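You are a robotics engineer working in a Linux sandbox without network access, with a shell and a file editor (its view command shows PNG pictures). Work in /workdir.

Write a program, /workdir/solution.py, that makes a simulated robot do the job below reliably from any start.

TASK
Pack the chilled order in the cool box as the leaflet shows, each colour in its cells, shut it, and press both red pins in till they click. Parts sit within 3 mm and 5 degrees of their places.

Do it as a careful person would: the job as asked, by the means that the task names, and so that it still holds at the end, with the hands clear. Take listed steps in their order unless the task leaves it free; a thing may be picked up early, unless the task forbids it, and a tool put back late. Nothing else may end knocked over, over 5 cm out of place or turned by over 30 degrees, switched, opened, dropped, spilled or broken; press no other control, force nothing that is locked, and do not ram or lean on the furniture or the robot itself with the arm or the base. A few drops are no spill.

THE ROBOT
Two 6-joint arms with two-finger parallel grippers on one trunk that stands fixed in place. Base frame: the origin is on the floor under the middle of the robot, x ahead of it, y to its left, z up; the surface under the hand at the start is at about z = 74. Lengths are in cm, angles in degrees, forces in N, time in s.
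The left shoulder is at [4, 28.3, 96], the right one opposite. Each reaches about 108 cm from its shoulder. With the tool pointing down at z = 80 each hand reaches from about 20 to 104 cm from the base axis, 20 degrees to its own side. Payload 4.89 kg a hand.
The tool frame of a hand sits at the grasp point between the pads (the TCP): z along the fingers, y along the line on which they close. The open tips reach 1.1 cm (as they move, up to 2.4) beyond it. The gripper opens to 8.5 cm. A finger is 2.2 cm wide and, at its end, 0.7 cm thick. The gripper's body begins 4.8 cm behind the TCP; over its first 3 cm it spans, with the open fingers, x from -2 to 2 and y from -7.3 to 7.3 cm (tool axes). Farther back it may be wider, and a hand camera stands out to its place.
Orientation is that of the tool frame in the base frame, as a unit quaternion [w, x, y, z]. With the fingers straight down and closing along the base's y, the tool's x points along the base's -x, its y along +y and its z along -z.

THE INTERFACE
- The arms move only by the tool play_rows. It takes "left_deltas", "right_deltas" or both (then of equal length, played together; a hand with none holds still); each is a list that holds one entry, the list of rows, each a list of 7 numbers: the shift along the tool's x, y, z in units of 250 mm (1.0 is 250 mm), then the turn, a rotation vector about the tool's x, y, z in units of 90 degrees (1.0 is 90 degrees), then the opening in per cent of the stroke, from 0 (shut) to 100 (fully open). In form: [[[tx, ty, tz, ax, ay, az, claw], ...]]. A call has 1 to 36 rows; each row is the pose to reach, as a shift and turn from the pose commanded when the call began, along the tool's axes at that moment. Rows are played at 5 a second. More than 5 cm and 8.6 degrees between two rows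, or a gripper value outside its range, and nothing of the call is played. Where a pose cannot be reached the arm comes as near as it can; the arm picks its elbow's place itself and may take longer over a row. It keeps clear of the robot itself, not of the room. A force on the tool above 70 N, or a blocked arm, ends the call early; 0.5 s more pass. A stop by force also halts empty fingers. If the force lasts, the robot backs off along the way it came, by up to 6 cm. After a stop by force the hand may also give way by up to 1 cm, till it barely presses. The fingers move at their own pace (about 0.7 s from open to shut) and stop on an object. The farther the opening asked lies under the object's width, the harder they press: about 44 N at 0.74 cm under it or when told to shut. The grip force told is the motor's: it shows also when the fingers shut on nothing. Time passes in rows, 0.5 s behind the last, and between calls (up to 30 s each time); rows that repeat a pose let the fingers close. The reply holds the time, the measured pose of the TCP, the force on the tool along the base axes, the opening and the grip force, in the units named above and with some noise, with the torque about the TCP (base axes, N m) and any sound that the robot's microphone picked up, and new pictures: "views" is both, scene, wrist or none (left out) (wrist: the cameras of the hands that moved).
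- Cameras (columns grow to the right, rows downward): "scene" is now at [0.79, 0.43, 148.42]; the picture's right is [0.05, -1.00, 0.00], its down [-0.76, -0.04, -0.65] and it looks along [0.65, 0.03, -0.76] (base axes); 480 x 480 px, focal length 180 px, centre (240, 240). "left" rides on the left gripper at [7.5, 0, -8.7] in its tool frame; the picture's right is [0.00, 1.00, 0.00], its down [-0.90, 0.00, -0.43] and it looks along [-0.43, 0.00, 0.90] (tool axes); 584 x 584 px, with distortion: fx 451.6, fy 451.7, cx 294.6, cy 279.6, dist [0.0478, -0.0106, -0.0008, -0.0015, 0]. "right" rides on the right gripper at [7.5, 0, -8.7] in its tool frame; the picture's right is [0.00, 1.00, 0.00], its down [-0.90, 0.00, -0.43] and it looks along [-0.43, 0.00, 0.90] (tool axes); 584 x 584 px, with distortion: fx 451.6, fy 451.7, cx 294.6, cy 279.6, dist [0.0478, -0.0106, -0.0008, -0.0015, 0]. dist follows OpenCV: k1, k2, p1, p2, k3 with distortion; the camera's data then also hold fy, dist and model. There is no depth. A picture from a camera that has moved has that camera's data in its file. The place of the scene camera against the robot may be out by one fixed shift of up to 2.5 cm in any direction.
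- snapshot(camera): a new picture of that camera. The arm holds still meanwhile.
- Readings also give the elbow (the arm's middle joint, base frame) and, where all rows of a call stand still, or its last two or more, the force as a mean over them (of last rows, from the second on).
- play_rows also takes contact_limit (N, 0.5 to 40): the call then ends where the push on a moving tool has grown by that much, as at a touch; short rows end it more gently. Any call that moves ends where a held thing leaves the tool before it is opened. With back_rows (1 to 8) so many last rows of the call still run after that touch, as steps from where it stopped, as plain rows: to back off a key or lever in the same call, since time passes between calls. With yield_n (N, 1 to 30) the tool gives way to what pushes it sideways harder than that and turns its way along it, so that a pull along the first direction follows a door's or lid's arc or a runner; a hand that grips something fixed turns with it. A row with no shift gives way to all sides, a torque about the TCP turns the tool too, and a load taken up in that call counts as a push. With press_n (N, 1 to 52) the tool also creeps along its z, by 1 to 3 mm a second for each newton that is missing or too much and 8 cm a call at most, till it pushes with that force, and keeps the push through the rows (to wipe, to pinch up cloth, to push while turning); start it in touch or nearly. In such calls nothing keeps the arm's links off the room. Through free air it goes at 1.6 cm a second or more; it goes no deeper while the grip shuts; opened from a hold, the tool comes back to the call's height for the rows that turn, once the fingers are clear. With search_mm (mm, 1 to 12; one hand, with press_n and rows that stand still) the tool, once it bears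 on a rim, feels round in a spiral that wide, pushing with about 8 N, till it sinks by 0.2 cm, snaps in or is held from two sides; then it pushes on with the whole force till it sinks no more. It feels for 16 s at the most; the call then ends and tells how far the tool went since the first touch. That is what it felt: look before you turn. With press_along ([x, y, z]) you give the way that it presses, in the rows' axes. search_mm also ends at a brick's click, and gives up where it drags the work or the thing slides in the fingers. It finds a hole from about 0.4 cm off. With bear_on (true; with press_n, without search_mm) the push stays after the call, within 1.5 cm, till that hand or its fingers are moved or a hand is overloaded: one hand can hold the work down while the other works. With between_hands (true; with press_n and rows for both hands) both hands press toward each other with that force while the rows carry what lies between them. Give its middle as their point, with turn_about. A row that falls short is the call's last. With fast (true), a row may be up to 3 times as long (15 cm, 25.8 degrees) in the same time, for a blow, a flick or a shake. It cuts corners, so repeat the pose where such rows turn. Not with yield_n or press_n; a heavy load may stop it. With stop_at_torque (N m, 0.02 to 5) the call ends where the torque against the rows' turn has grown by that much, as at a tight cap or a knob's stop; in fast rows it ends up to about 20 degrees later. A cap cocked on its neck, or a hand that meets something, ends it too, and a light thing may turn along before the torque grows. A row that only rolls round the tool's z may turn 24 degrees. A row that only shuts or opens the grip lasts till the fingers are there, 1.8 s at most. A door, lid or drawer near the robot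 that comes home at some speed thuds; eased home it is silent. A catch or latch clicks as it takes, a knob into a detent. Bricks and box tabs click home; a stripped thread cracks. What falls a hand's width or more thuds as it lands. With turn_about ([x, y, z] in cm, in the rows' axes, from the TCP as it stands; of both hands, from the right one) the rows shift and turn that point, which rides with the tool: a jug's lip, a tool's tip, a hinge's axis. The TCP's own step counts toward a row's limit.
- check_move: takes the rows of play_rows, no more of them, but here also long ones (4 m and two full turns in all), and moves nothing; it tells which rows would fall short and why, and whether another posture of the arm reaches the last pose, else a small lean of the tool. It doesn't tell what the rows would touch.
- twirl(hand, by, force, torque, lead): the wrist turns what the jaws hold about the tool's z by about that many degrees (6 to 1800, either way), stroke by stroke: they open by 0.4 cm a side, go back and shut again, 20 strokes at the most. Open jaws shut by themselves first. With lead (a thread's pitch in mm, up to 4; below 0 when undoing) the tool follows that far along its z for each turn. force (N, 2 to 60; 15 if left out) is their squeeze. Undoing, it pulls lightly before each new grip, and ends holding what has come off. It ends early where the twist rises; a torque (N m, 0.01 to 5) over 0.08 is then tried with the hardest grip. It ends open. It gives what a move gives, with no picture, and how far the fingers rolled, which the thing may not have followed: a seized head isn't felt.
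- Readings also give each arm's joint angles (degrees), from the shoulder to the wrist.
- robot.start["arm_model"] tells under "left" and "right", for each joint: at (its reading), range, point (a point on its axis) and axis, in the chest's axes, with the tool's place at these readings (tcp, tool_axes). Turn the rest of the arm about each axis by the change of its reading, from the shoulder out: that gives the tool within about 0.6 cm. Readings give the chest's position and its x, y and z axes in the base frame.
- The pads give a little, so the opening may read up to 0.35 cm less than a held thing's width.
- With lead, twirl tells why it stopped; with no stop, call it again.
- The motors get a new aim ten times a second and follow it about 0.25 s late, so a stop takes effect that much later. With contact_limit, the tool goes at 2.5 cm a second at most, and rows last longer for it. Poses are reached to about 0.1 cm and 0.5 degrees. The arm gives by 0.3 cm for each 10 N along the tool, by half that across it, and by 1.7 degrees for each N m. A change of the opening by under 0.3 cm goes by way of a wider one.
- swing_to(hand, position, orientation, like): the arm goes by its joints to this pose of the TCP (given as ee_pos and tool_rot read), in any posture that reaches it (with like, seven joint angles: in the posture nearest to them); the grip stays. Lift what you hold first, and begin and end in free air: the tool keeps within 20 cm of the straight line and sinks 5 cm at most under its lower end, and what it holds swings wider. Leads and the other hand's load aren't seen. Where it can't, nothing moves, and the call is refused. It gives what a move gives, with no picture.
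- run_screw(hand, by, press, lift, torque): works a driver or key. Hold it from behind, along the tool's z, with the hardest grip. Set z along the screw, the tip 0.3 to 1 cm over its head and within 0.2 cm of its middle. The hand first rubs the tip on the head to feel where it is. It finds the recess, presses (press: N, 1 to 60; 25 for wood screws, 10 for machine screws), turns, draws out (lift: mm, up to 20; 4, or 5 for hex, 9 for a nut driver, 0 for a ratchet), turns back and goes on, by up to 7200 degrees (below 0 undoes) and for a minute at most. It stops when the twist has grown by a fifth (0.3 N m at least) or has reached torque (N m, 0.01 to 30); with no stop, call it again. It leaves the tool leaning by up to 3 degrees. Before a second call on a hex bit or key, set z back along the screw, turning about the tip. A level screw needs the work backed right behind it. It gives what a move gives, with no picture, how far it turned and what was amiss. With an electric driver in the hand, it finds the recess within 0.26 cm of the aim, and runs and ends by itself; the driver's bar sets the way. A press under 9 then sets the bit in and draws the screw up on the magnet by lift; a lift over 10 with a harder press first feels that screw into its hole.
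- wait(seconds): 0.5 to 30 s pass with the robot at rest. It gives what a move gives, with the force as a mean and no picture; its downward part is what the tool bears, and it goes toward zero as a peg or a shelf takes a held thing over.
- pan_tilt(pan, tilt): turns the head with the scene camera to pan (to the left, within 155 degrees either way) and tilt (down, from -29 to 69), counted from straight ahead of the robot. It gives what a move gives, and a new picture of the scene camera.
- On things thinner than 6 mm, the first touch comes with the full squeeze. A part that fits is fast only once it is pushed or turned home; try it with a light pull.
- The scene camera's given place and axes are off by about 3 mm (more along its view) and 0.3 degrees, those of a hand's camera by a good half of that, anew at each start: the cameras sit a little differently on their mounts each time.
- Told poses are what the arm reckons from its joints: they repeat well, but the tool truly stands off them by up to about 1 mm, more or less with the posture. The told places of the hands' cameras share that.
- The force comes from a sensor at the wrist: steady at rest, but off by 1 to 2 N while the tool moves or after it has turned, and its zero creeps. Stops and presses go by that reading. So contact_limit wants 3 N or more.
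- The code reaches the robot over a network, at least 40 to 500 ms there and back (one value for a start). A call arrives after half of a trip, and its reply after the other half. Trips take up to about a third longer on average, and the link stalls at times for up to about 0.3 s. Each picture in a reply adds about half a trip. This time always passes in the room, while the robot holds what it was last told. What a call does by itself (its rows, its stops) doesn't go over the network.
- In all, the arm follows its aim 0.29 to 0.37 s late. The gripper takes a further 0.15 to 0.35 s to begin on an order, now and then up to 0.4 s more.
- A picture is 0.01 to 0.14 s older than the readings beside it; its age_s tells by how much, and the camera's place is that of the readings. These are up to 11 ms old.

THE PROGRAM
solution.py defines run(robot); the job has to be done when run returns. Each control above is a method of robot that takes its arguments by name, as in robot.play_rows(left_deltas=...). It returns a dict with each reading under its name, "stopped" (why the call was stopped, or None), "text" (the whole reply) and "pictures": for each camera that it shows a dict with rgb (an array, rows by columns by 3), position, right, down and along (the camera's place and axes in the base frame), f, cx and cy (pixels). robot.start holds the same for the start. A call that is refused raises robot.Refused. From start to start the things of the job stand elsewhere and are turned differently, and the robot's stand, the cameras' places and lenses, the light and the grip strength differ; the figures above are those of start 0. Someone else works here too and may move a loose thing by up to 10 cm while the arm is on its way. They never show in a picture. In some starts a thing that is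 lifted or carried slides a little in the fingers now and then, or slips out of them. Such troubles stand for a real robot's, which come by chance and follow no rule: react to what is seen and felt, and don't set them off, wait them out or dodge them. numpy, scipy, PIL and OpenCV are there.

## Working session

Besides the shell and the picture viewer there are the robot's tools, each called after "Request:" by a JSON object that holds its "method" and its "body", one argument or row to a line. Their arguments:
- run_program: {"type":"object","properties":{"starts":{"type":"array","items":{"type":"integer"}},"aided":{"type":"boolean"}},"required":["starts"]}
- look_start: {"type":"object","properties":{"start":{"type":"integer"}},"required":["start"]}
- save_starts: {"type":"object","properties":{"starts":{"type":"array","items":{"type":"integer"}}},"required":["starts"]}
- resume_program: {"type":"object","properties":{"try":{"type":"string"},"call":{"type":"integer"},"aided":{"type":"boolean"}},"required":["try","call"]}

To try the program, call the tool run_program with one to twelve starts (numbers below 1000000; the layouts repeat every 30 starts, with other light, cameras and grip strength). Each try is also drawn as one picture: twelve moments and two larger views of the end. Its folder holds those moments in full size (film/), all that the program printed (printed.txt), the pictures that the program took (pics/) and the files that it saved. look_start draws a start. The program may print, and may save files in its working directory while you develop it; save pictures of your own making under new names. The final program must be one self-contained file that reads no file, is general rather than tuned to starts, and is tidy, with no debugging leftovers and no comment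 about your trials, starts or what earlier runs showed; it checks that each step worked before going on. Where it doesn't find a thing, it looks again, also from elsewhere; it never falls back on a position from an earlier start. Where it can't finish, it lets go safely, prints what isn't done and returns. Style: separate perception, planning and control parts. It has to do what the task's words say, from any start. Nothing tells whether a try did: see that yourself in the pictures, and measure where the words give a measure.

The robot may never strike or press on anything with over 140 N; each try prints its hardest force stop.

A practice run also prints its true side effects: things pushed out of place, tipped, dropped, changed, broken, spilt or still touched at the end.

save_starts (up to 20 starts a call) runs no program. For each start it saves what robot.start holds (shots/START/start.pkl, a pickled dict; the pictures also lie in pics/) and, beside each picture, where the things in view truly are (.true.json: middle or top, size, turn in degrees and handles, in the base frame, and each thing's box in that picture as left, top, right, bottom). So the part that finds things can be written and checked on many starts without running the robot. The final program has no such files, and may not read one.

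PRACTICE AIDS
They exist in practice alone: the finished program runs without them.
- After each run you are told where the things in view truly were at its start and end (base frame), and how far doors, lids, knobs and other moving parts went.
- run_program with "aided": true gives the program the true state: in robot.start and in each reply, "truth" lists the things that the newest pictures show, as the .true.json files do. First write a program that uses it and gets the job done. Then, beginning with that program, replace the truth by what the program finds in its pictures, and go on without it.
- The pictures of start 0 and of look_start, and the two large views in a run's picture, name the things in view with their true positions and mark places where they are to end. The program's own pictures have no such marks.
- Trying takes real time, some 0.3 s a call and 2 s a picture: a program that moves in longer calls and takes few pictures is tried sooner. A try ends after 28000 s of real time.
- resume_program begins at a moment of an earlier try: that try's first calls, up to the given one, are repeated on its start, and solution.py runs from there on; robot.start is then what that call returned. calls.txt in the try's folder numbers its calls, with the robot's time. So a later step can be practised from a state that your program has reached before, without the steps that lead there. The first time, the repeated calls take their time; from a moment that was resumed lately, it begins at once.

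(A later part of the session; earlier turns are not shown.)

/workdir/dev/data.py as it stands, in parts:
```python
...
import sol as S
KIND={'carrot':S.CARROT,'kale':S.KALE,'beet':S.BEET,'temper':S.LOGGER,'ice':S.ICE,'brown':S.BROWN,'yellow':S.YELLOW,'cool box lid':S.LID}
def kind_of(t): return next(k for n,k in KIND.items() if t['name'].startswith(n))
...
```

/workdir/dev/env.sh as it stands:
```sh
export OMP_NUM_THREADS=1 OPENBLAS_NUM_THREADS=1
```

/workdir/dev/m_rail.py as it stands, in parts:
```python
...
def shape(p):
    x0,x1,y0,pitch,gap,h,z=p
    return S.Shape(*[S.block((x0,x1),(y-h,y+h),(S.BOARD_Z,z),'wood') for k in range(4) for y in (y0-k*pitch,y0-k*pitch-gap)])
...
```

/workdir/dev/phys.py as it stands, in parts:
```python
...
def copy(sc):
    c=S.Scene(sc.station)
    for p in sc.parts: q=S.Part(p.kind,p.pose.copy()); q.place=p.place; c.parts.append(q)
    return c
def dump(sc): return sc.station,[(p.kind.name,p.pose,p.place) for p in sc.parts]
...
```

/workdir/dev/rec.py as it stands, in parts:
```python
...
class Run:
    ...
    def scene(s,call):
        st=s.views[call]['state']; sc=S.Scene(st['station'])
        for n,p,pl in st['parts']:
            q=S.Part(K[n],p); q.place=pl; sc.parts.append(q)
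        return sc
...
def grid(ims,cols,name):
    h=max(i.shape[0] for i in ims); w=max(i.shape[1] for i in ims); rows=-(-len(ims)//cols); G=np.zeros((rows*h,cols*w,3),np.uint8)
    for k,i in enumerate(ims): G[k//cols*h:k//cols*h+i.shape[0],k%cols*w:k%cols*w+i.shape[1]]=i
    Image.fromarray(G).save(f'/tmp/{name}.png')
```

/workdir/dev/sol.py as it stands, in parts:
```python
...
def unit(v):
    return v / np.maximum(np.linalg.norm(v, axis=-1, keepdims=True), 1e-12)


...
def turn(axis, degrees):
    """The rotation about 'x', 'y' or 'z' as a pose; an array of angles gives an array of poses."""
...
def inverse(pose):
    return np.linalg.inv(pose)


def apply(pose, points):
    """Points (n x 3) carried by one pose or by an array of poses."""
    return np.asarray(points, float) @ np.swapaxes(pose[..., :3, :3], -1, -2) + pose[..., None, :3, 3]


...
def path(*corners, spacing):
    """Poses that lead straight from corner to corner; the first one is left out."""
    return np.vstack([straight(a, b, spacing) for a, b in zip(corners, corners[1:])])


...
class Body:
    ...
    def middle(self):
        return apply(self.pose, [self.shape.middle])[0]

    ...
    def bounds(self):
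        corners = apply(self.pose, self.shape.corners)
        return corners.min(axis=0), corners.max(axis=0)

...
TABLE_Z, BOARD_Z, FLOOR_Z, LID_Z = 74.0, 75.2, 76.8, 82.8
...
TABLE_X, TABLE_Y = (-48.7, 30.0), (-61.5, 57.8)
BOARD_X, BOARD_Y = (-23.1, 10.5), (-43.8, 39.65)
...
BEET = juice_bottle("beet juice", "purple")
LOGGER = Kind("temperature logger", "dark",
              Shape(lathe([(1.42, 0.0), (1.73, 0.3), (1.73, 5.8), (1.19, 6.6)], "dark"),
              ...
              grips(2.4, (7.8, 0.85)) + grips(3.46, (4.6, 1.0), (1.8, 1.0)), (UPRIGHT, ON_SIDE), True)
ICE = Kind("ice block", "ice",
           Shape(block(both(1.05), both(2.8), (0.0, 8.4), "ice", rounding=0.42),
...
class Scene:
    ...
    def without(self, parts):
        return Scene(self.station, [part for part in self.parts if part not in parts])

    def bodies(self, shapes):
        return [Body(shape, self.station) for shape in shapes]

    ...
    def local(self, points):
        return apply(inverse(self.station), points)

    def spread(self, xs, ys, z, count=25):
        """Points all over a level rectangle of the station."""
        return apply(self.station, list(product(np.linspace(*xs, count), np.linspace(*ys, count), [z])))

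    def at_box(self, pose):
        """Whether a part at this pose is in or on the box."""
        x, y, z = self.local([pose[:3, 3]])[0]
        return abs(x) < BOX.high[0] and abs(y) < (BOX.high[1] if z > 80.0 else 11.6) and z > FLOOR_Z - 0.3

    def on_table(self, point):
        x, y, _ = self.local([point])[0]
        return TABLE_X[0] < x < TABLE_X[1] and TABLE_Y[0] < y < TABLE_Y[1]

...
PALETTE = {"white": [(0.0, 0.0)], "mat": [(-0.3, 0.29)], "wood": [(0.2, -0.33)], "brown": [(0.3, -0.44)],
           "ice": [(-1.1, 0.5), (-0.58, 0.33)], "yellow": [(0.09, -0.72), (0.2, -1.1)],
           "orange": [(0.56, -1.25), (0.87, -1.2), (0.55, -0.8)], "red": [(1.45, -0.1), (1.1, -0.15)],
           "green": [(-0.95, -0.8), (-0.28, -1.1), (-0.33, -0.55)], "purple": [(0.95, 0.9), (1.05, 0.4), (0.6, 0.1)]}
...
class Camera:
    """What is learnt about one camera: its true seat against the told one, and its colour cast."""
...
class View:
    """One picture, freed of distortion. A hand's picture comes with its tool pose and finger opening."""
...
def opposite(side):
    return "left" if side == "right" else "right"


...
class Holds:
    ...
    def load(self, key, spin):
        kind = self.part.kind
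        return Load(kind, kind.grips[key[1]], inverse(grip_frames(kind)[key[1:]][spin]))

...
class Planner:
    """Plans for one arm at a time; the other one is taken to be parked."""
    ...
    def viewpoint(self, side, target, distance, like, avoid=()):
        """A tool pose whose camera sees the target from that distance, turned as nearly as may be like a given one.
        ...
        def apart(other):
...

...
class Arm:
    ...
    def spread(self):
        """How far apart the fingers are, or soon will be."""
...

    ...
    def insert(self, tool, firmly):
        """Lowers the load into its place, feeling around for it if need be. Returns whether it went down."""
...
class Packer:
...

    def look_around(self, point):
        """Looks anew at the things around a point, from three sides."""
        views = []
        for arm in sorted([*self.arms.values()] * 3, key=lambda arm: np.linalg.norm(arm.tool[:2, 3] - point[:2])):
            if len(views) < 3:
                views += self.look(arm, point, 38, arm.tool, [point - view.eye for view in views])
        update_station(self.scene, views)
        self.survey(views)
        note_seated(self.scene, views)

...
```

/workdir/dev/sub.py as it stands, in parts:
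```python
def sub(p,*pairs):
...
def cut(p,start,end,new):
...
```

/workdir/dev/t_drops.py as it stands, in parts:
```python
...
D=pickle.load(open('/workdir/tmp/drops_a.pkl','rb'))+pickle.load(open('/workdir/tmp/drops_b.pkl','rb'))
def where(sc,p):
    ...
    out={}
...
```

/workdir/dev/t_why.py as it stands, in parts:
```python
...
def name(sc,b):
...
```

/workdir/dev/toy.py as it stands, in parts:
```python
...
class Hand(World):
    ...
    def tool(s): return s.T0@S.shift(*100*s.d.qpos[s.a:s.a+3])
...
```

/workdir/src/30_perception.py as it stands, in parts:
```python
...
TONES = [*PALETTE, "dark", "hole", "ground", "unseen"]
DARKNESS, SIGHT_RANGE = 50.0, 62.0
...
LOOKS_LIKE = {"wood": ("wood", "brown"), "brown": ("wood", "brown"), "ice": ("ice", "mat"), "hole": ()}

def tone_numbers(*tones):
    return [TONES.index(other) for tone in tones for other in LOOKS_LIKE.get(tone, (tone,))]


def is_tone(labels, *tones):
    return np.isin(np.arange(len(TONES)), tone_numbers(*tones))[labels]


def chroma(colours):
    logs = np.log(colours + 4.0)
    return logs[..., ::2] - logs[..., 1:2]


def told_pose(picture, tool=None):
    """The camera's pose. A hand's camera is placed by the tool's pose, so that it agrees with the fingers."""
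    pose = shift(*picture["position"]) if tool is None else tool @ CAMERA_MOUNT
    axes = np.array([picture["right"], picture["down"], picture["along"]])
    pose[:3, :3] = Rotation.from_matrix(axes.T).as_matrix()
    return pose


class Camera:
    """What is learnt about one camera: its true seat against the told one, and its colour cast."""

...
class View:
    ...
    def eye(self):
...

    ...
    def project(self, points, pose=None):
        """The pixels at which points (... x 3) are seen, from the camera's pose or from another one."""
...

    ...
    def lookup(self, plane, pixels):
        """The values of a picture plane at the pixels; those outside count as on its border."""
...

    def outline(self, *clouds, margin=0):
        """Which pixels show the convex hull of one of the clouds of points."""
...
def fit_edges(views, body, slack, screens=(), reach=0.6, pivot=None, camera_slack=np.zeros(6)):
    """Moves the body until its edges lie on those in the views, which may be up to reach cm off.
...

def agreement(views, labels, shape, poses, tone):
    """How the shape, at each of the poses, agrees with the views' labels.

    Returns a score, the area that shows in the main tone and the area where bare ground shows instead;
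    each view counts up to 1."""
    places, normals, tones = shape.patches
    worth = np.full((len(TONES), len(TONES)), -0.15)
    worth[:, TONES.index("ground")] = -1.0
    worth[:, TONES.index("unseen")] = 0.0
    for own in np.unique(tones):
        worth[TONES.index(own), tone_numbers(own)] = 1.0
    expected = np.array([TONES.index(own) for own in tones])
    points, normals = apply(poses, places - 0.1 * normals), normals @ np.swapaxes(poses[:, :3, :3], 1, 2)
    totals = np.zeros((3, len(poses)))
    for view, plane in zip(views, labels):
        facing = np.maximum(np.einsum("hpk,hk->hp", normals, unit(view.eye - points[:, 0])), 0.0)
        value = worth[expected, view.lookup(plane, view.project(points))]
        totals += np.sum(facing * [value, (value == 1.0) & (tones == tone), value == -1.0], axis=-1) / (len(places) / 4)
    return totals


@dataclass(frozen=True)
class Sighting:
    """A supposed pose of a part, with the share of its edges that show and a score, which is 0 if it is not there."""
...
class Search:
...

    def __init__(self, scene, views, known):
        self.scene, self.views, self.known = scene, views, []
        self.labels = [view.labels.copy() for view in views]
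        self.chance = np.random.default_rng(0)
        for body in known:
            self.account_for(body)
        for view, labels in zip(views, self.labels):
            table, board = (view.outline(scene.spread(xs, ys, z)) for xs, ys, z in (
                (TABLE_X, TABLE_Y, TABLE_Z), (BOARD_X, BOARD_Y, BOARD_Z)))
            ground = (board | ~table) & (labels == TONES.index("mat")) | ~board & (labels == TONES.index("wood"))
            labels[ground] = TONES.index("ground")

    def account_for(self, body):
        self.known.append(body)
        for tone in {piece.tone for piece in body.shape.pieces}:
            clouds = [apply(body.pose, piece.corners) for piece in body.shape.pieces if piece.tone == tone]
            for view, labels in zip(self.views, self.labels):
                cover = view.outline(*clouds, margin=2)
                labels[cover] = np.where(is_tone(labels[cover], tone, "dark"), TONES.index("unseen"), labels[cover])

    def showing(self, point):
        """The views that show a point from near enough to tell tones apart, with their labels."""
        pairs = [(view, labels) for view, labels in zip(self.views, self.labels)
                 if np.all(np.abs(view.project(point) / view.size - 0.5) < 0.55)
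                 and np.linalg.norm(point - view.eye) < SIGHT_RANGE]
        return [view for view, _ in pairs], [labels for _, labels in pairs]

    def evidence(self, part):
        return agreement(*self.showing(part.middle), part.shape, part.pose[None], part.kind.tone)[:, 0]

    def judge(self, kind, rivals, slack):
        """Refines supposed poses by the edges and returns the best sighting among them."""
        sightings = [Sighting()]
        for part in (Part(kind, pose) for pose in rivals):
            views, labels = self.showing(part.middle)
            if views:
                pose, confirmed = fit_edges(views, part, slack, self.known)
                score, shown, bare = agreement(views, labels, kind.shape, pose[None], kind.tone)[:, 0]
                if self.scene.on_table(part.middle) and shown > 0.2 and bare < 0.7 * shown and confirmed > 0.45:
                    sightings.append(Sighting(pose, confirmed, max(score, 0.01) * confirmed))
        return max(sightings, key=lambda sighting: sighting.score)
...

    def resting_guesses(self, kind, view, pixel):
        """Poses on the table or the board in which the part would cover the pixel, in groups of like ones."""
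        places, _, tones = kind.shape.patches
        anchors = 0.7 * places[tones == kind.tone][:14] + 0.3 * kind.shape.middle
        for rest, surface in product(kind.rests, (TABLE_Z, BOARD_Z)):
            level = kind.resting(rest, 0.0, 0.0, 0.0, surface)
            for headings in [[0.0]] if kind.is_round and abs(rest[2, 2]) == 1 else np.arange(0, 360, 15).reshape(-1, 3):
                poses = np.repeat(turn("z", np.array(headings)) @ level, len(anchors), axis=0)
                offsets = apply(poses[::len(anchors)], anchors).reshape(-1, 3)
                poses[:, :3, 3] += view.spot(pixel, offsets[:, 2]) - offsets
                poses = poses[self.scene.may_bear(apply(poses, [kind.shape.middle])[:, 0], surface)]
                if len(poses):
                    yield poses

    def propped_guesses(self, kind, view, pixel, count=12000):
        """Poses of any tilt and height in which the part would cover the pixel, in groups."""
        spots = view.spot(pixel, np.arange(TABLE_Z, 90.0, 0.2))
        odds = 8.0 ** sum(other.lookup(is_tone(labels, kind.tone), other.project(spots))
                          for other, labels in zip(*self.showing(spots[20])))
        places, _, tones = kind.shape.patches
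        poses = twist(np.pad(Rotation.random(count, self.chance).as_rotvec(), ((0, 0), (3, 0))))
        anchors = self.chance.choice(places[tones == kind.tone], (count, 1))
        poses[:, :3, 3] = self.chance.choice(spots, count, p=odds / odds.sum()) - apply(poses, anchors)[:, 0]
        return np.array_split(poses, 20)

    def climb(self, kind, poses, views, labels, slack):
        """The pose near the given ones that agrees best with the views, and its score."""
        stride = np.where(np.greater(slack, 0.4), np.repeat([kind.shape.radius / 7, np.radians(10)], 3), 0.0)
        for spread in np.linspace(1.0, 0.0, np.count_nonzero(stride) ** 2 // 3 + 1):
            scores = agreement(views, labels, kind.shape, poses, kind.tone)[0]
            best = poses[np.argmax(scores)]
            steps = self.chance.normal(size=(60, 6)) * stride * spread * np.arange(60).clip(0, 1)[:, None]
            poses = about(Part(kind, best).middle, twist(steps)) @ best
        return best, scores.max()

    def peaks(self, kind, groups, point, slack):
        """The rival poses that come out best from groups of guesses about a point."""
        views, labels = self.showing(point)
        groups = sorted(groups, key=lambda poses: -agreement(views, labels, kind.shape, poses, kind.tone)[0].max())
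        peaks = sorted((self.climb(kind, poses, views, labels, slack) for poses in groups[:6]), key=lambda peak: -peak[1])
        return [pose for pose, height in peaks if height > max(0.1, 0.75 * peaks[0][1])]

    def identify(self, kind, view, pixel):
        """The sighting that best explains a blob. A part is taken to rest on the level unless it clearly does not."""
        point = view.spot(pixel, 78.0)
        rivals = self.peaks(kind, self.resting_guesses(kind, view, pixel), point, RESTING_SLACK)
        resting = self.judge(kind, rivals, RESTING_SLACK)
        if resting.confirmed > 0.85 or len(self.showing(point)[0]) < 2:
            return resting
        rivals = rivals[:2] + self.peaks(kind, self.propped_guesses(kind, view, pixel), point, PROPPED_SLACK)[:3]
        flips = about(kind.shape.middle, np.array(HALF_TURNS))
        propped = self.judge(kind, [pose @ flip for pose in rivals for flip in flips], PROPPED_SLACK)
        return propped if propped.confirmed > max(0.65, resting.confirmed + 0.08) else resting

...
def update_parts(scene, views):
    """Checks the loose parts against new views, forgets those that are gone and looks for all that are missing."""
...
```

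View /tmp/x.png

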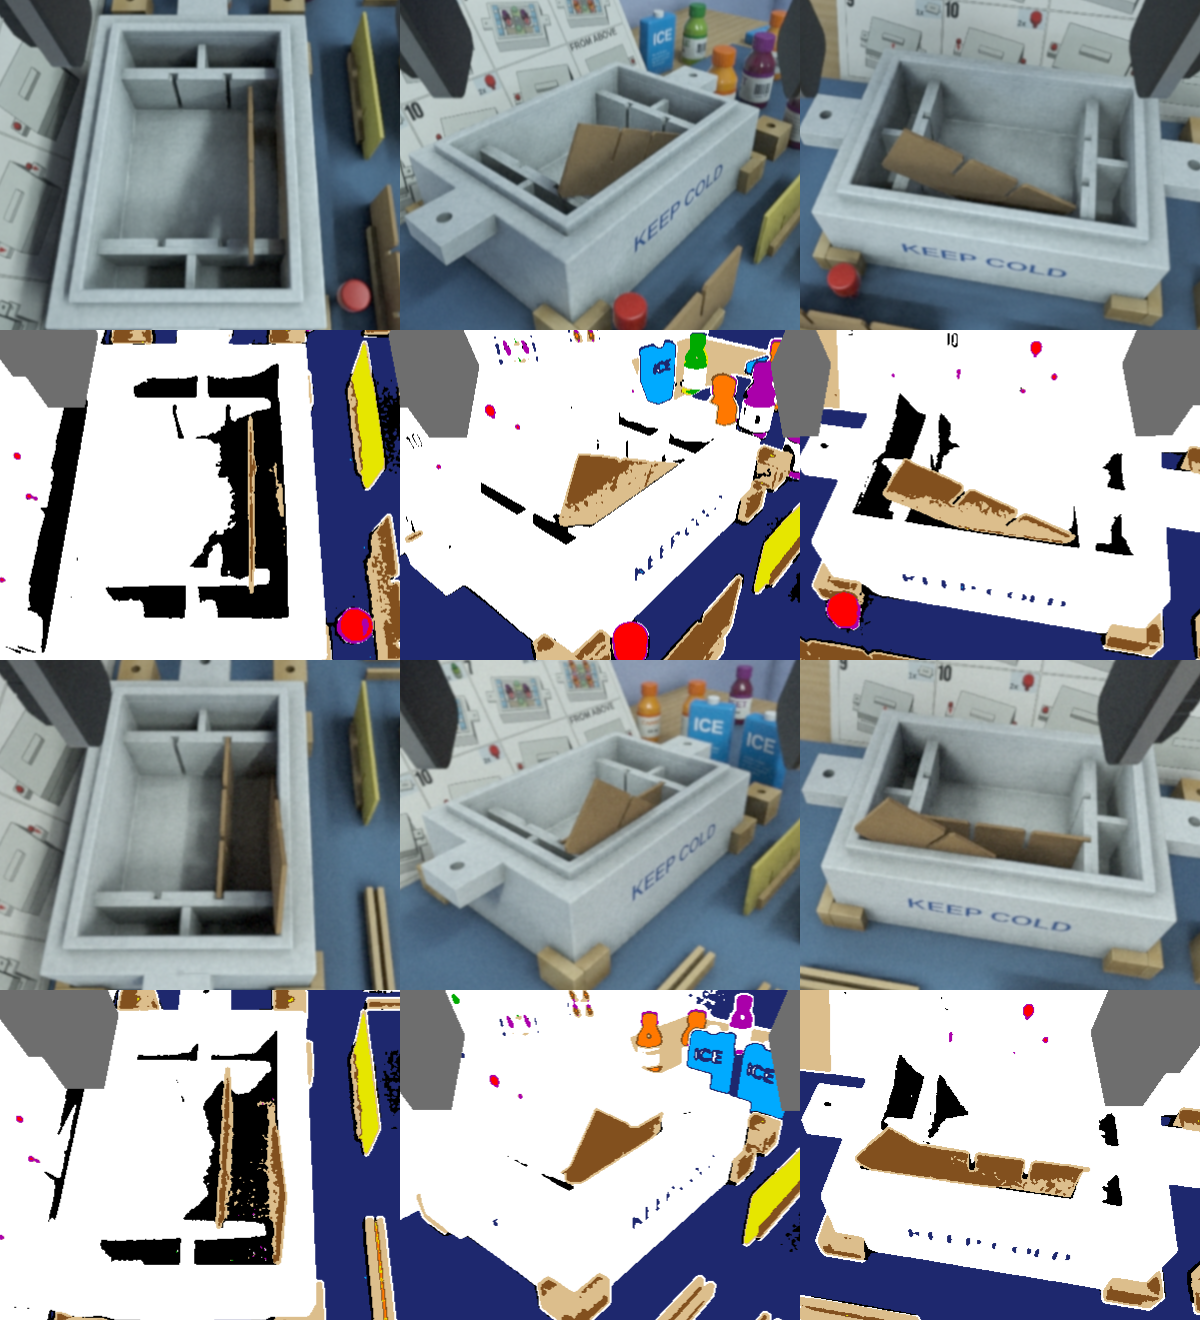

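```bash
cd /workdir && cp -r src tmp/src_016 && cat dev/phys.py | head -70 && cat dev/t_find.py && cat dev/sub.py && grep -n "agreement\|\.labels\|Search(" dev/*.py | grep -v '^dev/sol.py' | cut -c1-120 | head -30
```

```text
"""own rigid-body toy of the station, built from the program's models; for offline tests of the recovery"""
from viz import *; from data import *; import mujoco
from scipy.spatial.transform import Rotation as R
MASS={'brown':.012,'yellow':.011,'ice':.09,'dark':.05,'red':.005,'white':.07}
def pq(P): q=R.from_matrix(P[:3,:3]).as_quat(); return np.r_[P[:3,3]/100,q[3],q[:3]]
def fmt(a): return ' '.join('%.6f'%x for x in np.ravel(a))
def geom(piece,meshes,extra=''):
    c=piece.corners; lo,hi=c.min(0),c.max(0)
    if len(c)==8 and np.all(np.isclose(c,lo)|np.isclose(c,hi)): return f'<geom type="box" pos="{fmt((lo+hi)/200)}" size="{fmt((hi-lo)/200)}" {extra}/>'
    if id(piece) not in meshes: meshes[id(piece)]=f'<mesh name="m{id(piece)}" vertex="{fmt(c/100)}"/>'
    return f'<geom type="mesh" mesh="m{id(piece)}" {extra}/>'
LIDSHELL=S.Shape(*[S.block((s*7.0,s*8.33),S.both(11.62),(0,5.03)) for s in(-1,1)],*[S.block(S.both(8.33),(s*10.3,s*11.62),(0,5.03)) for s in(-1,1)],S.block(S.both(8.33),S.both(11.62),(3.4,5.03)),*S.LID.shape.pieces[1:])
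class World:
    def __init__(s,sc,mu=.6,extra=('','')):
        s.sc=sc; M={}; B=[]; s.free=[p for p in sc.parts if not p.packed]
        g=lambda shape,e='':''.join(geom(p,M,e) for p in shape.pieces if p.tone!='hole')
        at=lambda P:'pos="%s" quat="%s"'%(fmt(pq(P)[:3]),fmt(pq(P)[3:]))
        B.append(f'<body {at(sc.station)}>'+''.join(g(x) for x in [S.TABLE,S.BOARD,*S.ON_TABLE])+'</body>')
        for p in sc.parts:
            shape=LIDSHELL if p.kind is S.LID else p.shape
            if p.packed or (p.kind is S.PIN and abs(p.pose[2,3]-75.6)<.15 and p.tilt<3 and sc.landmark(S.PIN,p.pose)):
                B.append(f'<body {at(p.pose)}>{g(shape)}</body>'); s.free=[q for q in s.free if q is not p]
            else:
                vol=sum(S.ConvexHull(x.corners).volume for x in shape.pieces)*1e-6
                B.append(f'<body {at(p.pose)}><freejoint/>'+g(shape,'density="%f"'%(MASS.get(p.kind.tone,.06)/vol))+'</body>')
        s.m=mujoco.MjModel.from_xml_string(f'<mujoco><option timestep="0.001" integrator="implicitfast" cone="elliptic" impratio="10"><flag multiccd="enable"/></option><default><geom friction="{mu} .005 .0003" condim="6" solref=".005 1" solimp=".97 .995 .0005"/></default><asset>{"".join(M.values())}</asset><worldbody><geom type="plane" size="3 3 .1"/>{"".join(B)}{extra[0]}</worldbody>{extra[1]}</mujoco>')
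        s.d=mujoco.MjData(s.m)
    def step(s,t): mujoco.mj_step(s.m,s.d,int(t*1000))
    def settle(s,most=3.):
        for i in range(int(most/.25)):
            s.step(.25)
            if i and np.abs(s.d.qvel[:6*len(s.free)]).max()<.05: break
        s.sync()
    def sync(s):
        for k,p in enumerate(s.free):
            q=s.d.qpos[7*k:7*k+7]; P=S.shift(*q[:3]*100); P[:3,:3]=R.from_quat(np.r_[q[4:],q[3]]).as_matrix(); p.pose=P
def copy(sc):
    c=S.Scene(sc.station)
    for p in sc.parts: q=S.Part(p.kind,p.pose.copy()); q.place=p.place; c.parts.append(q)
    return c
def dump(sc): return sc.station,[(p.kind.name,p.pose,p.place) for p in sc.parts]
def load(t):
    K={k.name:k for k,_ in S.LEAFLET}; sc=S.Scene(t[0])
    for n,P,pl in t[1]: q=S.Part(K[n],P); q.place=pl; sc.parts.append(q)
    return sc
def path(P,m):
    w=m.load.grip.width; o=S.arm_balls(S.opposite(m.side),S.PARKED[S.opposite(m.side)])
    c,a=P.way_out(m.side,m.grasp,w,m.load,m.part); d,b=P.way_out(m.side,m.delivery,w,m.load,m.part)
    P2=S.Planner(P.scene.without([m.part]))
    return np.vstack([S.straight(m.grasp,c,1.2),S.straight(c,a,1.2)]),P2.route(m.side,S.arm_joints(m.side,a),S.arm_joints(m.side,b),w,o,m.load)
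if __name__=='__main__':
    out=[]
    for n in map(int,sys.argv[2:]):
        sc=layout(n); P=S.Planner(sc); rng=np.random.default_rng(n)
        while sc.next_kind():
            m=P.next_move(sc.next_kind()); lift,carry=path(P,m); k=m.part.kind
            for i in range(6 if k in S.STRIPS else 3 if k in(S.LID,S.PIN) else 1):
                W=lift if rng.random()<.5 else np.vstack([lift[-1:],carry]); j=rng.integers(3 if W is lift else 1,len(W)); f=rng.random()
                T=W[j-1]@S.twist(f*S.step_of(S.inverse(W[j-1])@W[j])); c=copy(sc); q=c.parts[sc.parts.index(m.part)]; q.pose=T@m.load.in_hand
                w=World(c); a=6*w.free.index(q); w.d.qvel[a:a+3]=(W[j][:3,3]-W[j-1][:3,3])/20*rng.uniform(.5,1)+rng.normal(size=3)*.01; w.d.qvel[a+3:a+6]=rng.normal(size=3)*.5
                w.settle(); out.append(dict(n=n,kind=k.name,phase='lift' if W is lift else 'carry',part=c.parts.index(q),scene=dump(c),before=dump(sc)))
            m.part.pose=m.target; m.part.place=m.place
        print(n,len(out),flush=True); pickle.dump(out,open(sys.argv[1],'wb'))
from viz import *; from data import *; import time
for n in [int(a) for a in sys.argv[1:]]:
    st,V,tr,sc=calibrated(n); t0=time.time()
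    S.update_parts(sc,V); parts=sc.parts
    for k,_ in S.LEAFLET:
        if sc.missing(k): print(n,'MISSING',k.name)
    errs=[]
    for t in tr:
        k=kind_of(t); c=[p for p in parts if p.kind is k]
        if not c: continue
        p=min(c,key=lambda p:np.linalg.norm(p.middle-t['centre'])); e=p.middle-t['centre']; errs.append(e)
        if np.linalg.norm(e)>.3 or abs(p.tilt-t['tilt'])>3: print(n,'OFF',t['name'],t['centre'],t['tilt'],e,round(p.tilt))
    print(n,'t%.0f'%(time.time()-t0),'mean',np.mean(errs,0),'sd',np.std(errs,0),'pins',[(round(p.tilt),round(p.middle[2],2)) for p in parts if p.kind is S.PIN and p.tilt>20])
    pickle.dump((sc.station,[(p.kind.name,p.pose) for p in parts]),open(f'/workdir/dev/layout{n}.pkl','wb'))
def sub(p,*pairs):
    p='/workdir/'+p; s=open(p).read()
    for a,b in pairs:
        assert s.count(a)>=1,(p,a); s=s.replace(a,b)
    open(p,'w').write(s)
def cut(p,start,end,new):
    p='/workdir/'+p; s=open(p).read(); i=s.index(start); j=s.index(end,i) if end else len(s)
    open(p,'w').write(s[:i]+new+s[j:])
dev/t_seat.py:13:        ev=S.Search(sc,[v],scr).evidence(p)
dev/t_x.py:5:se=S.Search(sc,V,sc.bodies(S.ON_TABLE))
dev/t_x.py:6:for v,l in zip(V,se.labels): print(np.linalg.norm(c.middle-v.eye),S.angle_between(c.middle-v.eye,-S.UP),v.p
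```

```bash
cd /workdir && . dev/env.sh && cat > /tmp/e.py <<'E'
import sys; sys.path.insert(0,'/workdir/dev')
from sub import *
P='src/30_perception.py'
cut(P,'def tone_numbers(','def chroma(','''def is_tone(labels, *tones):
    return np.isin(TONES, [other for tone in tones for other in LOOKS_LIKE.get(tone, (tone,))])[labels]


def worth_table():
    """How each label (column) speaks for or against a surface of each tone (row) being there.

    The second half of the columns is for pixels that a known body accounts for."""
    alike = np.array([is_tone(np.arange(len(TONES)), tone) for tone in TONES])
    plain, known = np.where(alike, 1.0, -0.15), np.where(alike, 0.0, -1.0)
    plain[:, TONES.index("ground")] = -1.0
    plain[:, TONES.index("unseen")] = known[:, TONES.index("dark")] = 0.0
    return np.hstack([plain, known])


WORTH = worth_table()


''')
cut(P,'def agreement(','@dataclass(frozen=True)\nclass Sighting','''class Chart:
    """A view's labels, with those marked that known bodies account for, and how near those bodies are."""

    def __init__(self, scene, view):
        self.view, self.labels = view, view.labels.copy()
        self.nearness = np.zeros(self.labels.shape)     # one over the depth
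        table, board = (view.outline(scene.spread(xs, ys, z)) for xs, ys, z in (
            (TABLE_X, TABLE_Y, TABLE_Z), (BOARD_X, BOARD_Y, BOARD_Z)))
        mat, wood = (self.labels == TONES.index(tone) for tone in ("mat", "wood"))
        self.labels[(board | ~table) & mat | ~board & wood] = TONES.index("ground")

    def account_for(self, body):
        view = self.view
        for piece in body.shape.pieces:
            pixels = cv2.findNonZero(view.outline(apply(body.pose, piece.corners), margin=2).view(np.uint8))
            planes = piece.planes @ inverse(body.pose) @ view.pose
            front = planes[planes[:, 3] > 0]
            if pixels is not None and len(front):
                rays, cover = (pixels[:, 0] - view.centre) / view.focal, (pixels[:, 0, 1], pixels[:, 0, 0])
                nearness = np.min((front[:, :2] @ rays.T + front[:, 2:3]) / -front[:, 3:], axis=0)
                self.nearness[cover] = np.maximum(self.nearness[cover], nearness)
                tones = view.labels[cover]
                self.labels[cover] = np.where(is_tone(tones, piece.tone, "dark"), tones + len(TONES), self.labels[cover])

    def read(self, points):
        """The labels at which points (... x 3) are seen; those behind a known body are unseen."""
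        view = self.view
        pixels, depths = view.project(points), (points - view.eye) @ view.pose[:3, 2]
        hidden = (depths - 0.3) * view.lookup(self.nearness, pixels) > 1.0
        return np.where(hidden, TONES.index("unseen"), view.lookup(self.labels, pixels))


def agreement(charts, kind, poses):
    """How a part of the kind, at each of the poses, agrees with the charts.

    Returns a score, the area that shows in its main tone and the area where what is behind it shows instead;
    each chart counts up to 1."""
    places, normals, tones = kind.shape.patches
    expected = np.array([TONES.index(tone) for tone in tones])
    points, normals = apply(poses, places - 0.1 * normals), normals @ np.swapaxes(poses[:, :3, :3], 1, 2)
    totals = np.zeros((3, len(poses)))
    for chart in charts:
        facing = np.maximum(np.einsum("hpk,hk->hp", normals, unit(chart.view.eye - points[:, 0])), 0.0)
        value = WORTH[expected, chart.read(points)]
        totals += np.sum(facing * [value, (value == 1.0) & (tones == kind.tone), value == -1.0], axis=-1)
    return totals / (len(places) / 4)


''')
cut(P,'    def __init__(self, scene, views, known):','    def resting_guesses(','''    def __init__(self, scene, views, known):
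        self.scene, self.known = scene, []
        self.charts = [Chart(scene, view) for view in views]
        self.chance = np.random.default_rng(0)
        for body in known:
            self.account_for(body)

    def account_for(self, body):
        self.known.append(body)
        for chart in self.charts:
            chart.account_for(body)

    def showing(self, point):
        """The charts that show a point from near enough to tell tones apart."""
        return [chart for chart in self.charts if np.linalg.norm(point - chart.view.eye) < SIGHT_RANGE
                and np.all(np.abs(chart.view.project(point) / chart.view.size - 0.5) < 0.55)]

    def evidence(self, part):
        return agreement(self.showing(part.middle), part.kind, part.pose[None])[:, 0]

    def judge(self, kind, rivals, slack):
        """Refines supposed poses by the edges and returns the best sighting among them."""
        sightings = [Sighting()]
        for part in (Part(kind, pose) for pose in rivals):
            charts = self.showing(part.middle)
            if charts:
                pose, confirmed = fit_edges([chart.view for chart in charts], part, slack, self.known)
                score, shown, bare = agreement(charts, kind, pose[None])[:, 0]
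                if self.scene.on_table(part.middle) and shown > 0.2 and bare < 0.7 * shown and confirmed > 0.45:
                    sightings.append(Sighting(pose, confirmed, max(score, 0.01) * confirmed))
        return max(sightings, key=lambda sighting: sighting.score)

    def blobs(self, kind):
        """Yields views and pixels where the kind's tone shows on the table unaccounted for, thickest first."""
        tried = [np.uint8(~chart.view.outline(self.scene.spread(TABLE_X, TABLE_Y, 78.0))) for chart in self.charts]
        for _ in range(12):
            best = 0.12 * np.median(kind.shape.high - kind.shape.low), None, None, 0
            for number, (chart, done) in enumerate(zip(self.charts, tried)):
                mask = cv2.morphologyEx(np.uint8(chart.labels == TONES.index(kind.tone)), cv2.MORPH_CLOSE, np.ones((3, 3)))
                _, depth, _, pixel = cv2.minMaxLoc(cv2.distanceTransform(mask, cv2.DIST_L2, 3) * (done == 0))
                thickness = depth * (chart.view.eye[2] - 78.0) / chart.view.focal[0]
                if thickness > best[0]:
                    best = thickness, number, pixel, depth
            _, number, pixel, depth = best
            if number is None:
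                return
            cv2.circle(tried[number], pixel, int(2 * depth), 1, -1)
            yield self.charts[number].view, np.array(pixel, float)

''')
sub(P,('''        odds = 8.0 ** sum(other.lookup(is_tone(labels, kind.tone), other.project(spots))
                          for other, labels in zip(*self.showing(spots[20])))
''','''        odds = 8.0 ** sum((WORTH[TONES.index(kind.tone), chart.read(spots)] for chart in self.showing(spots[20])), 0 * spots[:, 0])
'''),('def climb(self, kind, poses, views, labels, slack):','def climb(self, kind, poses, charts, slack):'),
('agrees best with the views, and','agrees best with the charts, and'),
('agreement(views, labels, kind.shape, poses, kind.tone)','agreement(charts, kind, poses)'),
('views, labels = self.showing(point)','charts = self.showing(point)'),('self.climb(kind, poses, views, labels, slack)','self.climb(kind, poses, charts, slack)'),
('len(self.showing(point)[0]) < 2','len(self.showing(point)) < 2'))
E
python3 /tmp/e.py && python3 build.py && cat > dev/t_real.py <<'E'
"""replays every look_around of the given runs and compares the strips found with the truth"""
import sys; sys.path.insert(0,'/workdir/dev')
from rec import *; import time
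NAMES={'brown grid strip':S.BROWN,'yellow grid strip':S.YELLOW,'ice block':S.ICE,'carrot juice bottle':S.CARROT,'kale juice bottle':S.KALE,'beet juice bottle':S.BEET,'temperature logger':S.LOGGER,'cool box lid':S.LID}
def cases(run,until=9999):
    R=Run(run); C=[c for c,r in R.views.items() if 'look_around' in r['by'] and 'survey' not in r['by'] and c<=until]; G=[]
    for c in C:
        if G and len(G[-1])<3 and c-G[-1][-1]<=2: G[-1].append(c)
        else: G.append([c])
    for g in G:
        sc=R.scene(g[0]); ghosts=[p for p in sc.parts if p.packed and not sc.at_box(p.pose)]
        T=[t for c in g for t in R.truth.get(c,[])]
        for p in ghosts: p.place=None
        sc.parts=[p for p in sc.parts if p.middle[2]>0 and not(p.kind in S.STRIPS and not p.packed and min([np.linalg.norm(p.middle-t['centre']) for t in T if NAMES.get(t['name']) is p.kind] or [0])>3 and p.middle[2]<76)]
        yield R,g,sc,T
RUNS={'016_start2':9999,'016_start5':560,'016_start8':330,'016_start11':9999}
if __name__=='__main__':
  for run in sys.argv[1:]:
    for R,g,sc,T in cases(run,RUNS.get(run,9999)):
        V=[R.view(c) for c in g]; old=list(sc.parts); t0=time.time(); S.update_parts(sc,V); out=[]
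        seen=[]
        for t in T:
            k=NAMES.get(t['name'])
            if k is None or any(np.linalg.norm(np.subtract(t['centre'],q))<.3 for q in seen): continue
            seen.append(t['centre']); c=[p for p in sc.parts if p.kind is k]; p=min(c,key=lambda p:np.linalg.norm(p.middle-t['centre'])) if c else None
            e=np.linalg.norm(p.middle-t['centre']) if p else 99
            if e>.35 or abs(p.tilt-t['tilt'])>5: out.append('BAD %s %s t%d e%.1f%s'%(k.name[:6],sc.local([t['centre']])[0].round(1),t['tilt'],e,' t%d%s'%(p.tilt,' (old)'*(p in old)) if p else ''))
        out+=['new %s %s t%d'%(p.kind.name[:6],sc.local([p.middle])[0].round(1),p.tilt) for p in sc.parts if p not in old and (out or 0)]
        print(run[4:],g[0],'%.1fs'%(time.time()-t0),*out,flush=True) if out else print('.',end='',flush=True)
E
(python3 dev/t_real.py 016_start2 016_start8 > /tmp/r0.txt 2>&1 & python3 dev/t_real.py 016_start5 016_start11 > /tmp/r1.txt 2>&1; wait); cat /tmp/r0.txt /tmp/r1.txt | sed 's/  */ /g'
```

```text
........start2 222 4.3s BAD yellow [-11. -6.7 76.7] t56 e1.3 t0 (old) new yellow [-11.7 -8. 77.4] t65
.....start2 317 0.6s BAD brown [ 2.5 -0. 79.9] t6 e0.7 t0 (old) BAD brown [-1.7 -0. 80.3] t6 e1.1 t0 (old) BAD yellow [ 0.4 -2.1 80.1] t6 e0.9 t0 (old) new yellow [-30.3 6.9 74.1] t89
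start2 348 2.3s BAD brown [ 2.5 -0. 79.9] t6 e0.7 t0 (old) BAD brown [-1.7 -0. 80.3] t6 e1.1 t0 (old) BAD yellow [ 0.4 -2.1 80.1] t6 e0.9 t0 (old) new yellow [-10.5 -8.1 76.9] t50
start2 362 0.6s BAD brown [ 2.5 -0. 79.9] t6 e0.7 t0 (old) BAD brown [-1.7 -0. 80.3] t6 e1.1 t0 (old) BAD yellow [ 0.4 -2.1 80.1] t5 e0.9 t0 (old) new yellow [-30.3 6.6 74.1] t89
start2 372 0.7s BAD brown [ 2.5 -0. 79.9] t6 e0.7 t0 (old) BAD brown [-1.7 -0. 80.3] t6 e1.1 t0 (old) BAD yellow [ 0.4 -2.1 80.1] t5 e0.9 t0 (old) new yellow [-33.1 6.8 74.1] t90
....start8 175 2.4s BAD brown [-3.8 0.8 81.7] t28 e1.0 t28 new brown [-4. -0.1 81.2] t28
start8 214 0.4s BAD brown [-3.8 0.8 81.7] t28 e6.5 t0 (old)
.start8 238 0.4s BAD brown [-3.8 0.8 81.7] t28 e6.5 t0 (old)
start8 277 2.2s BAD brown [-3.8 0.8 81.7] t28 e4.1 t0 new brown [-3.2 0.4 77.6] t0
start8 280 2.1s BAD brown [-3.8 0.8 81.7] t28 e6.5 t0 (old)
start8 286 16.3s BAD brown [-3.8 0.8 81.7] t28 e6.5 t0 (old)
start8 305 2.3s BAD brown [-3.8 0.8 81.7] t28 e6.5 t0 (old) new yellow [-16.1 -7. 77.7] t0
start8 314 5.3s BAD brown [-3.8 0.8 81.7] t28 e5.5 t177 new brown [-0.9 3. 77.6] t177 new yellow [-16.3 -7.1 77.7] t0
start5 32 0.5s BAD ice bl [-31.6 -16.2 76.8] t90 e0.6 t89 (old) BAD brown [-11.7 5.6 77.7] t0 e3.8 t0 (old)
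start5 50 0.3s BAD ice bl [-31.6 -16.2 76.8] t90 e0.6 t89 (old) new brown [-14. 8.5 77.6] t0
start5 81 0.5s BAD ice bl [-31.6 -16.2 76.8] t90 e0.6 t89 (old) new brown [-36. -37.6 74.2] t90
start5 112 2.3s BAD ice bl [-31.6 -16.2 76.8] t90 e0.6 t89 (old) new brown [-11.6 5.5 76.1] t77
start5 122 2.3s BAD ice bl [-31.6 -16.2 76.8] t90 e0.6 t89 (old) new brown [-14.8 6.4 76.6] t108
start5 137 0.5s BAD ice bl [-31.5 -16.1 76.8] t90 e0.4 t89 (old) new brown [-35.5 -35.7 74.2] t89
start5 146 1.9s BAD ice bl [-31.5 -16.1 76.8] t90 e0.4 t89 (old) new brown [-35.4 -36.1 74.2] t89
start5 177 2.5s BAD ice bl [-31.5 -16.1 76.8] t90 e0.4 t89 (old) BAD brown [-5.8 3. 82.6] t37 e0.1 t143 new brown [-5.9 2.9 82.5] t143
start5 180 2.2s BAD ice bl [-31.5 -16.1 76.8] t90 e0.4 t89 (old) BAD brown [-5.8 3. 82.6] t37 e0.1 t143 new brown [-5.9 2.9 82.5] t143
start5 183 3.6s BAD ice bl [-31.5 -16.1 76.8] t90 e0.4 t89 (old) BAD brown [-5.8 3. 82.6] t37 e5.8 t0 (old)
start5 186 2.1s BAD ice bl [-31.5 -16.1 76.8] t90 e0.4 t89 (old) new brown [-5.9 2.9 82.6] t36
start5 197 4.0s BAD ice bl [-31.5 -16.1 76.8] t90 e0.4 t89 (old) BAD brown [-5.8 3. 82.6] t37 e5.8 t0 (old) new brown [-3.2 6.1 77.7] t0 new yellow [-18.7 -8. 76.6] t91
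start5 206 5.3s BAD ice bl [-31.5 -16.1 76.8] t90 e0.4 t89 (old) BAD brown [-5.8 3. 82.6] t36 e5.2 t0 new brown [-4.3 3.6 77.7] t0 new yellow [-11.5 -7.9 77.2] t73
start5 247 2.0s BAD ice bl [-31.5 -16.1 76.8] t90 e0.4 t89 (old) new brown [-5.2 2.6 82. ] t48
start5 299 2.1s BAD ice bl [-31.6 -16.3 76.8] t90 e0.5 t89 (old) new brown [-4.2 3.1 81.7] t55
start5 319 3.7s BAD ice bl [-31.6 -16.3 76.8] t90 e0.5 t89 (old) BAD brown [-4.2 3.1 81.8] t57 e4.5 t0 (old) BAD yellow [-18.9 -7.6 77.7] t0 e0.4 t0 (old) new brown [-4.4 1. 77.7] t0
start5 362 2.4s BAD ice bl [-31.6 -16.3 76.8] t90 e0.5 t89 (old) BAD yellow [-18.9 -7.6 77.7] t0 e0.4 t0 (old) new brown [-4.2 3.1 81.7] t55
start5 382 5.6s BAD ice bl [-31.6 -16.3 76.8] t90 e0.5 t89 (old) BAD brown [-4.1 3.1 81.9] t56 e4.5 t0 (old) new brown [ 14.4 -23.3 74.3] t90
start5 435 4.4s BAD ice bl [-31.6 -16.3 76.8] t90 e0.5 t89 (old) new brown [-4. 3.2 81.6] t60
start5 455 2.4s BAD ice bl [-31.6 -16.3 76.8] t90 e0.5 t89 (old) BAD brown [-4.2 3. 81.8] t56 e4.4 t0 (old)
start5 501 4.9s BAD ice bl [-31.6 -16.3 76.8] t90 e0.5 t89 (old) BAD brown [-4.2 3. 81.8] t56 e0.6 t62 new brown [-3.8 3.4 81.5] t62 new yellow [-11. -6.4 77.7] t0
start5 514 20.0s BAD ice bl [-31.6 -16.3 76.8] t90 e0.5 t89 (old) BAD brown [-4.2 3. 81.8] t56 e4.4 t0 (old) new yellow [-35.5 -37.4 74.1] t89
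start5 546 6.2s BAD ice bl [-31.6 -16.3 76.8] t90 e0.5 t89 (old) BAD brown [-4.2 3. 81.8] t56 e4.4 t0 (old) new brown [ 18.6 -27.5 74.1] t89 new yellow [-3.7 -6. 83.3] t94
start5 549 15.0s BAD ice bl [-31.6 -16.3 76.8] t90 e0.5 t89 (old) new brown [-4.2 3. 81.8] t56 new yellow [-3.7 -6. 83.3] t94
start5 552 4.8s BAD ice bl [-31.6 -16.3 76.8] t90 e0.5 t89 (old) new brown [-4.2 2.9 81.9] t55 new yellow [-3.6 -6.1 83.3] t95
start5 555 6.4s BAD ice bl [-31.6 -16.3 76.8] t90 e0.5 t89 (old) BAD brown [-4.2 3. 81.8] t56 e4.4 t0 (old) new brown [ 12.4 -24.2 76.5] t0 new yellow [-3.6 -6. 83.3] t95
..start11 134 2.5s BAD brown [-19. 8.9 77.7] t0 e0.4 t0 (old) new brown [-1.2 1.4 79.7] t91
......start11 231 2.6s BAD brown [-35.3 16.6 74.1] t90 e41.2 t0 (old) new yellow [-0.6 4. 82.6] t92
start11 262 0.4s BAD brown [-35.3 16.6 74.1] t90 e41.2 t0 (old) new yellow [-19. -8.1 77.7] t0
.start11 321 2.7s BAD brown [-35.3 16.6 74.1] t90 e0.4 t89 new brown [-35. 16.8 74.1] t89 new yellow [-19.9 -3.2 76.4] t112
```

```bash
cd /workdir && . dev/env.sh && cat > dev/synth.py <<'E'
"""flat-shaded pictures of toy scenes, for tests of the search"""
from t_drops import *
RGB={t:np.exp(np.array([s[0][0],0,s[0][1]])) for t,s in S.PALETTE.items()}
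for t,l in dict(white=165,mat=62,wood=125,brown=80,ice=105,yellow=140,orange=105,red=40,green=105,purple=32).items(): RGB[t]=RGB[t]*l
RGB['dark']=RGB['hole']=np.full(3,25.)
def render(sc,tool,rng):
    pose=tool@S.CAMERA_MOUNT; f=451.6; c=np.array([294.6,279.6]); N=584
    pic=dict(position=pose[:3,3],right=pose[:3,0],down=pose[:3,1],along=pose[:3,2],f=f,cx=c[0],cy=c[1],rgb=np.zeros((N,N,3),np.uint8))
    v=S.View(pic,S.Camera(),tool); near=np.zeros((N,N)); im=np.full((N,N,3),45.); light=S.unit(np.array([-.3,.25,1.]))@pose[:3,:3]
    U,V=np.meshgrid((np.arange(N)-c[0])/f,(np.arange(N)-c[1])/f)
    for b in sc.bodies([S.TABLE,S.BOARD,*S.ON_TABLE])+sc.parts:
        for pc in b.shape.pieces:
            P=S.apply(b.pose,pc.corners); pl=pc.planes@S.inverse(b.pose)@pose
            m=np.ones((N,N),bool) if ((P-v.eye)@pose[:3,2]).min()<1 else v.outline(P,margin=2)
            if not m.any(): continue
            s=pl[:,:1]*U[m]+pl[:,1:2]*V[m]+pl[:,2:3]; t=-pl[:,3:]/np.where(np.abs(s)<1e-9,1e-9,s)
            en=np.where(s<0,t,0); k=en.argmax(0); en=en.max(0); ok=(en>0)&(en<np.where(s>0,t,1e9).min(0))&(1/np.maximum(en,1e-6)>near[m])
            r,q=[a[ok] for a in np.nonzero(m)]; near[r,q]=1/en[ok]; n=pl[k[ok],:3]
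            X=sc.local(S.apply(pose,np.c_[U[r,q],V[r,q],np.ones(len(r))]*en[ok,None])); inside=(np.abs(X[:,0])<6.2)&(np.abs(X[:,1])<9.5)
            shade=(.55+.4*np.maximum(0,n@light)+.15*np.abs(n[:,2]))*np.where(inside,np.interp(X[:,2],[76.8,83.5],[.5,1]),1)
            im[r,q]=RGB[pc.tone]*shade[:,None]
    im=cv2.GaussianBlur(im*np.exp([-.09,0,.02]),(0,0),.6)+rng.normal(size=im.shape)*2
    pic['rgb']=im.clip(0,255).astype(np.uint8); return pic,tool
if __name__=='__main__':
    part=int(sys.argv[1]); import os; os.makedirs('/workdir/tmp/syn',exist_ok=True)
    for i in range(part,len(D),2):
        d=D[i]; sc=load(d['scene']); p=sc.parts[d['part']]; w=where(sc,p); rng=np.random.default_rng(i)
        if w in('floor','socket') or (w in('out-lie','out-up') and p.bounds[0][2]<75.4 and i%4>1): continue
        point=np.r_[p.middle[:2]+rng.normal(size=2)*2,S.BOARD_Z]; P=S.Planner(sc.without([p])); side='left' if (point[1]>0)==(rng.random()<.8) else 'right'; like=S.turn('z',rng.uniform(-100,100))@S.POINTING_DOWN; out=[]; av=[]
        for sd in [side]*3+[S.opposite(side)]*3:
            T=P.viewpoint(sd,point,38,like,av) if len(out)<3 else None
            if T is not None: like=T; av.append(point-(T@S.CAMERA_MOUNT)[:3,3]); pic,T=render(sc,T,rng); pic['rgb']=cv2.imencode('.jpg',pic['rgb'],[1,93])[1]; out.append((pic,T))
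        pickle.dump(out,open(f'/workdir/tmp/syn/{i}.pkl','wb'))
E
cat > /tmp/c.py <<'E'
import sys; sys.path.insert(0,'/workdir/dev')
from synth import *; from rec import grid
ims=[]
for i in (0,3,43,28):
    sc=load(D[i]['scene']); p=sc.parts[D[i]['part']]; T=S.Planner(sc).viewpoint('left',np.r_[p.middle[:2],75.2],38,S.POINTING_DOWN); t=time.time(); ims.append(render(sc,T,np.random.default_rng(0))[0]['rgb'][::-1,::-1]); print(time.time()-t)
grid(ims,2,'x')
E
python3 /tmp/c.py
```

```text
0.36881494522094727
0.32709169387817383Traceback (most recent call last):
  File "/tmp/c.py", line 5, in <module>
    sc=load(D[i]['scene']); p=sc.parts[D[i]['part']]; T=S.Planner(sc).viewpoint('left',np.r_[p.middle[:2],75.2],38,S.POINTING_DOWN); t=time.time(); ims.append(render(sc,T,np.random.default_rng(0))[0]['rgb'][::-1,::-1]); print(time.time()-t)
                                                                                                                                                               ~~~~~~^^^^^^^^^^^^^^^^^^^^^^^^^^^^^^^
  File "/workdir/dev/synth.py", line 7, in render
    pose=tool@S.CAMERA_MOUNT; f=451.6; c=np.array([294.6,279.6]); N=584
         ~~~~^~~~~~~~~~~~~~~
ValueError: matmul: Input operand 0 does not have enough dimensions (has 0, gufunc core with signature (n?,k),(k,m?)->(n?,m?) requires 1)
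```

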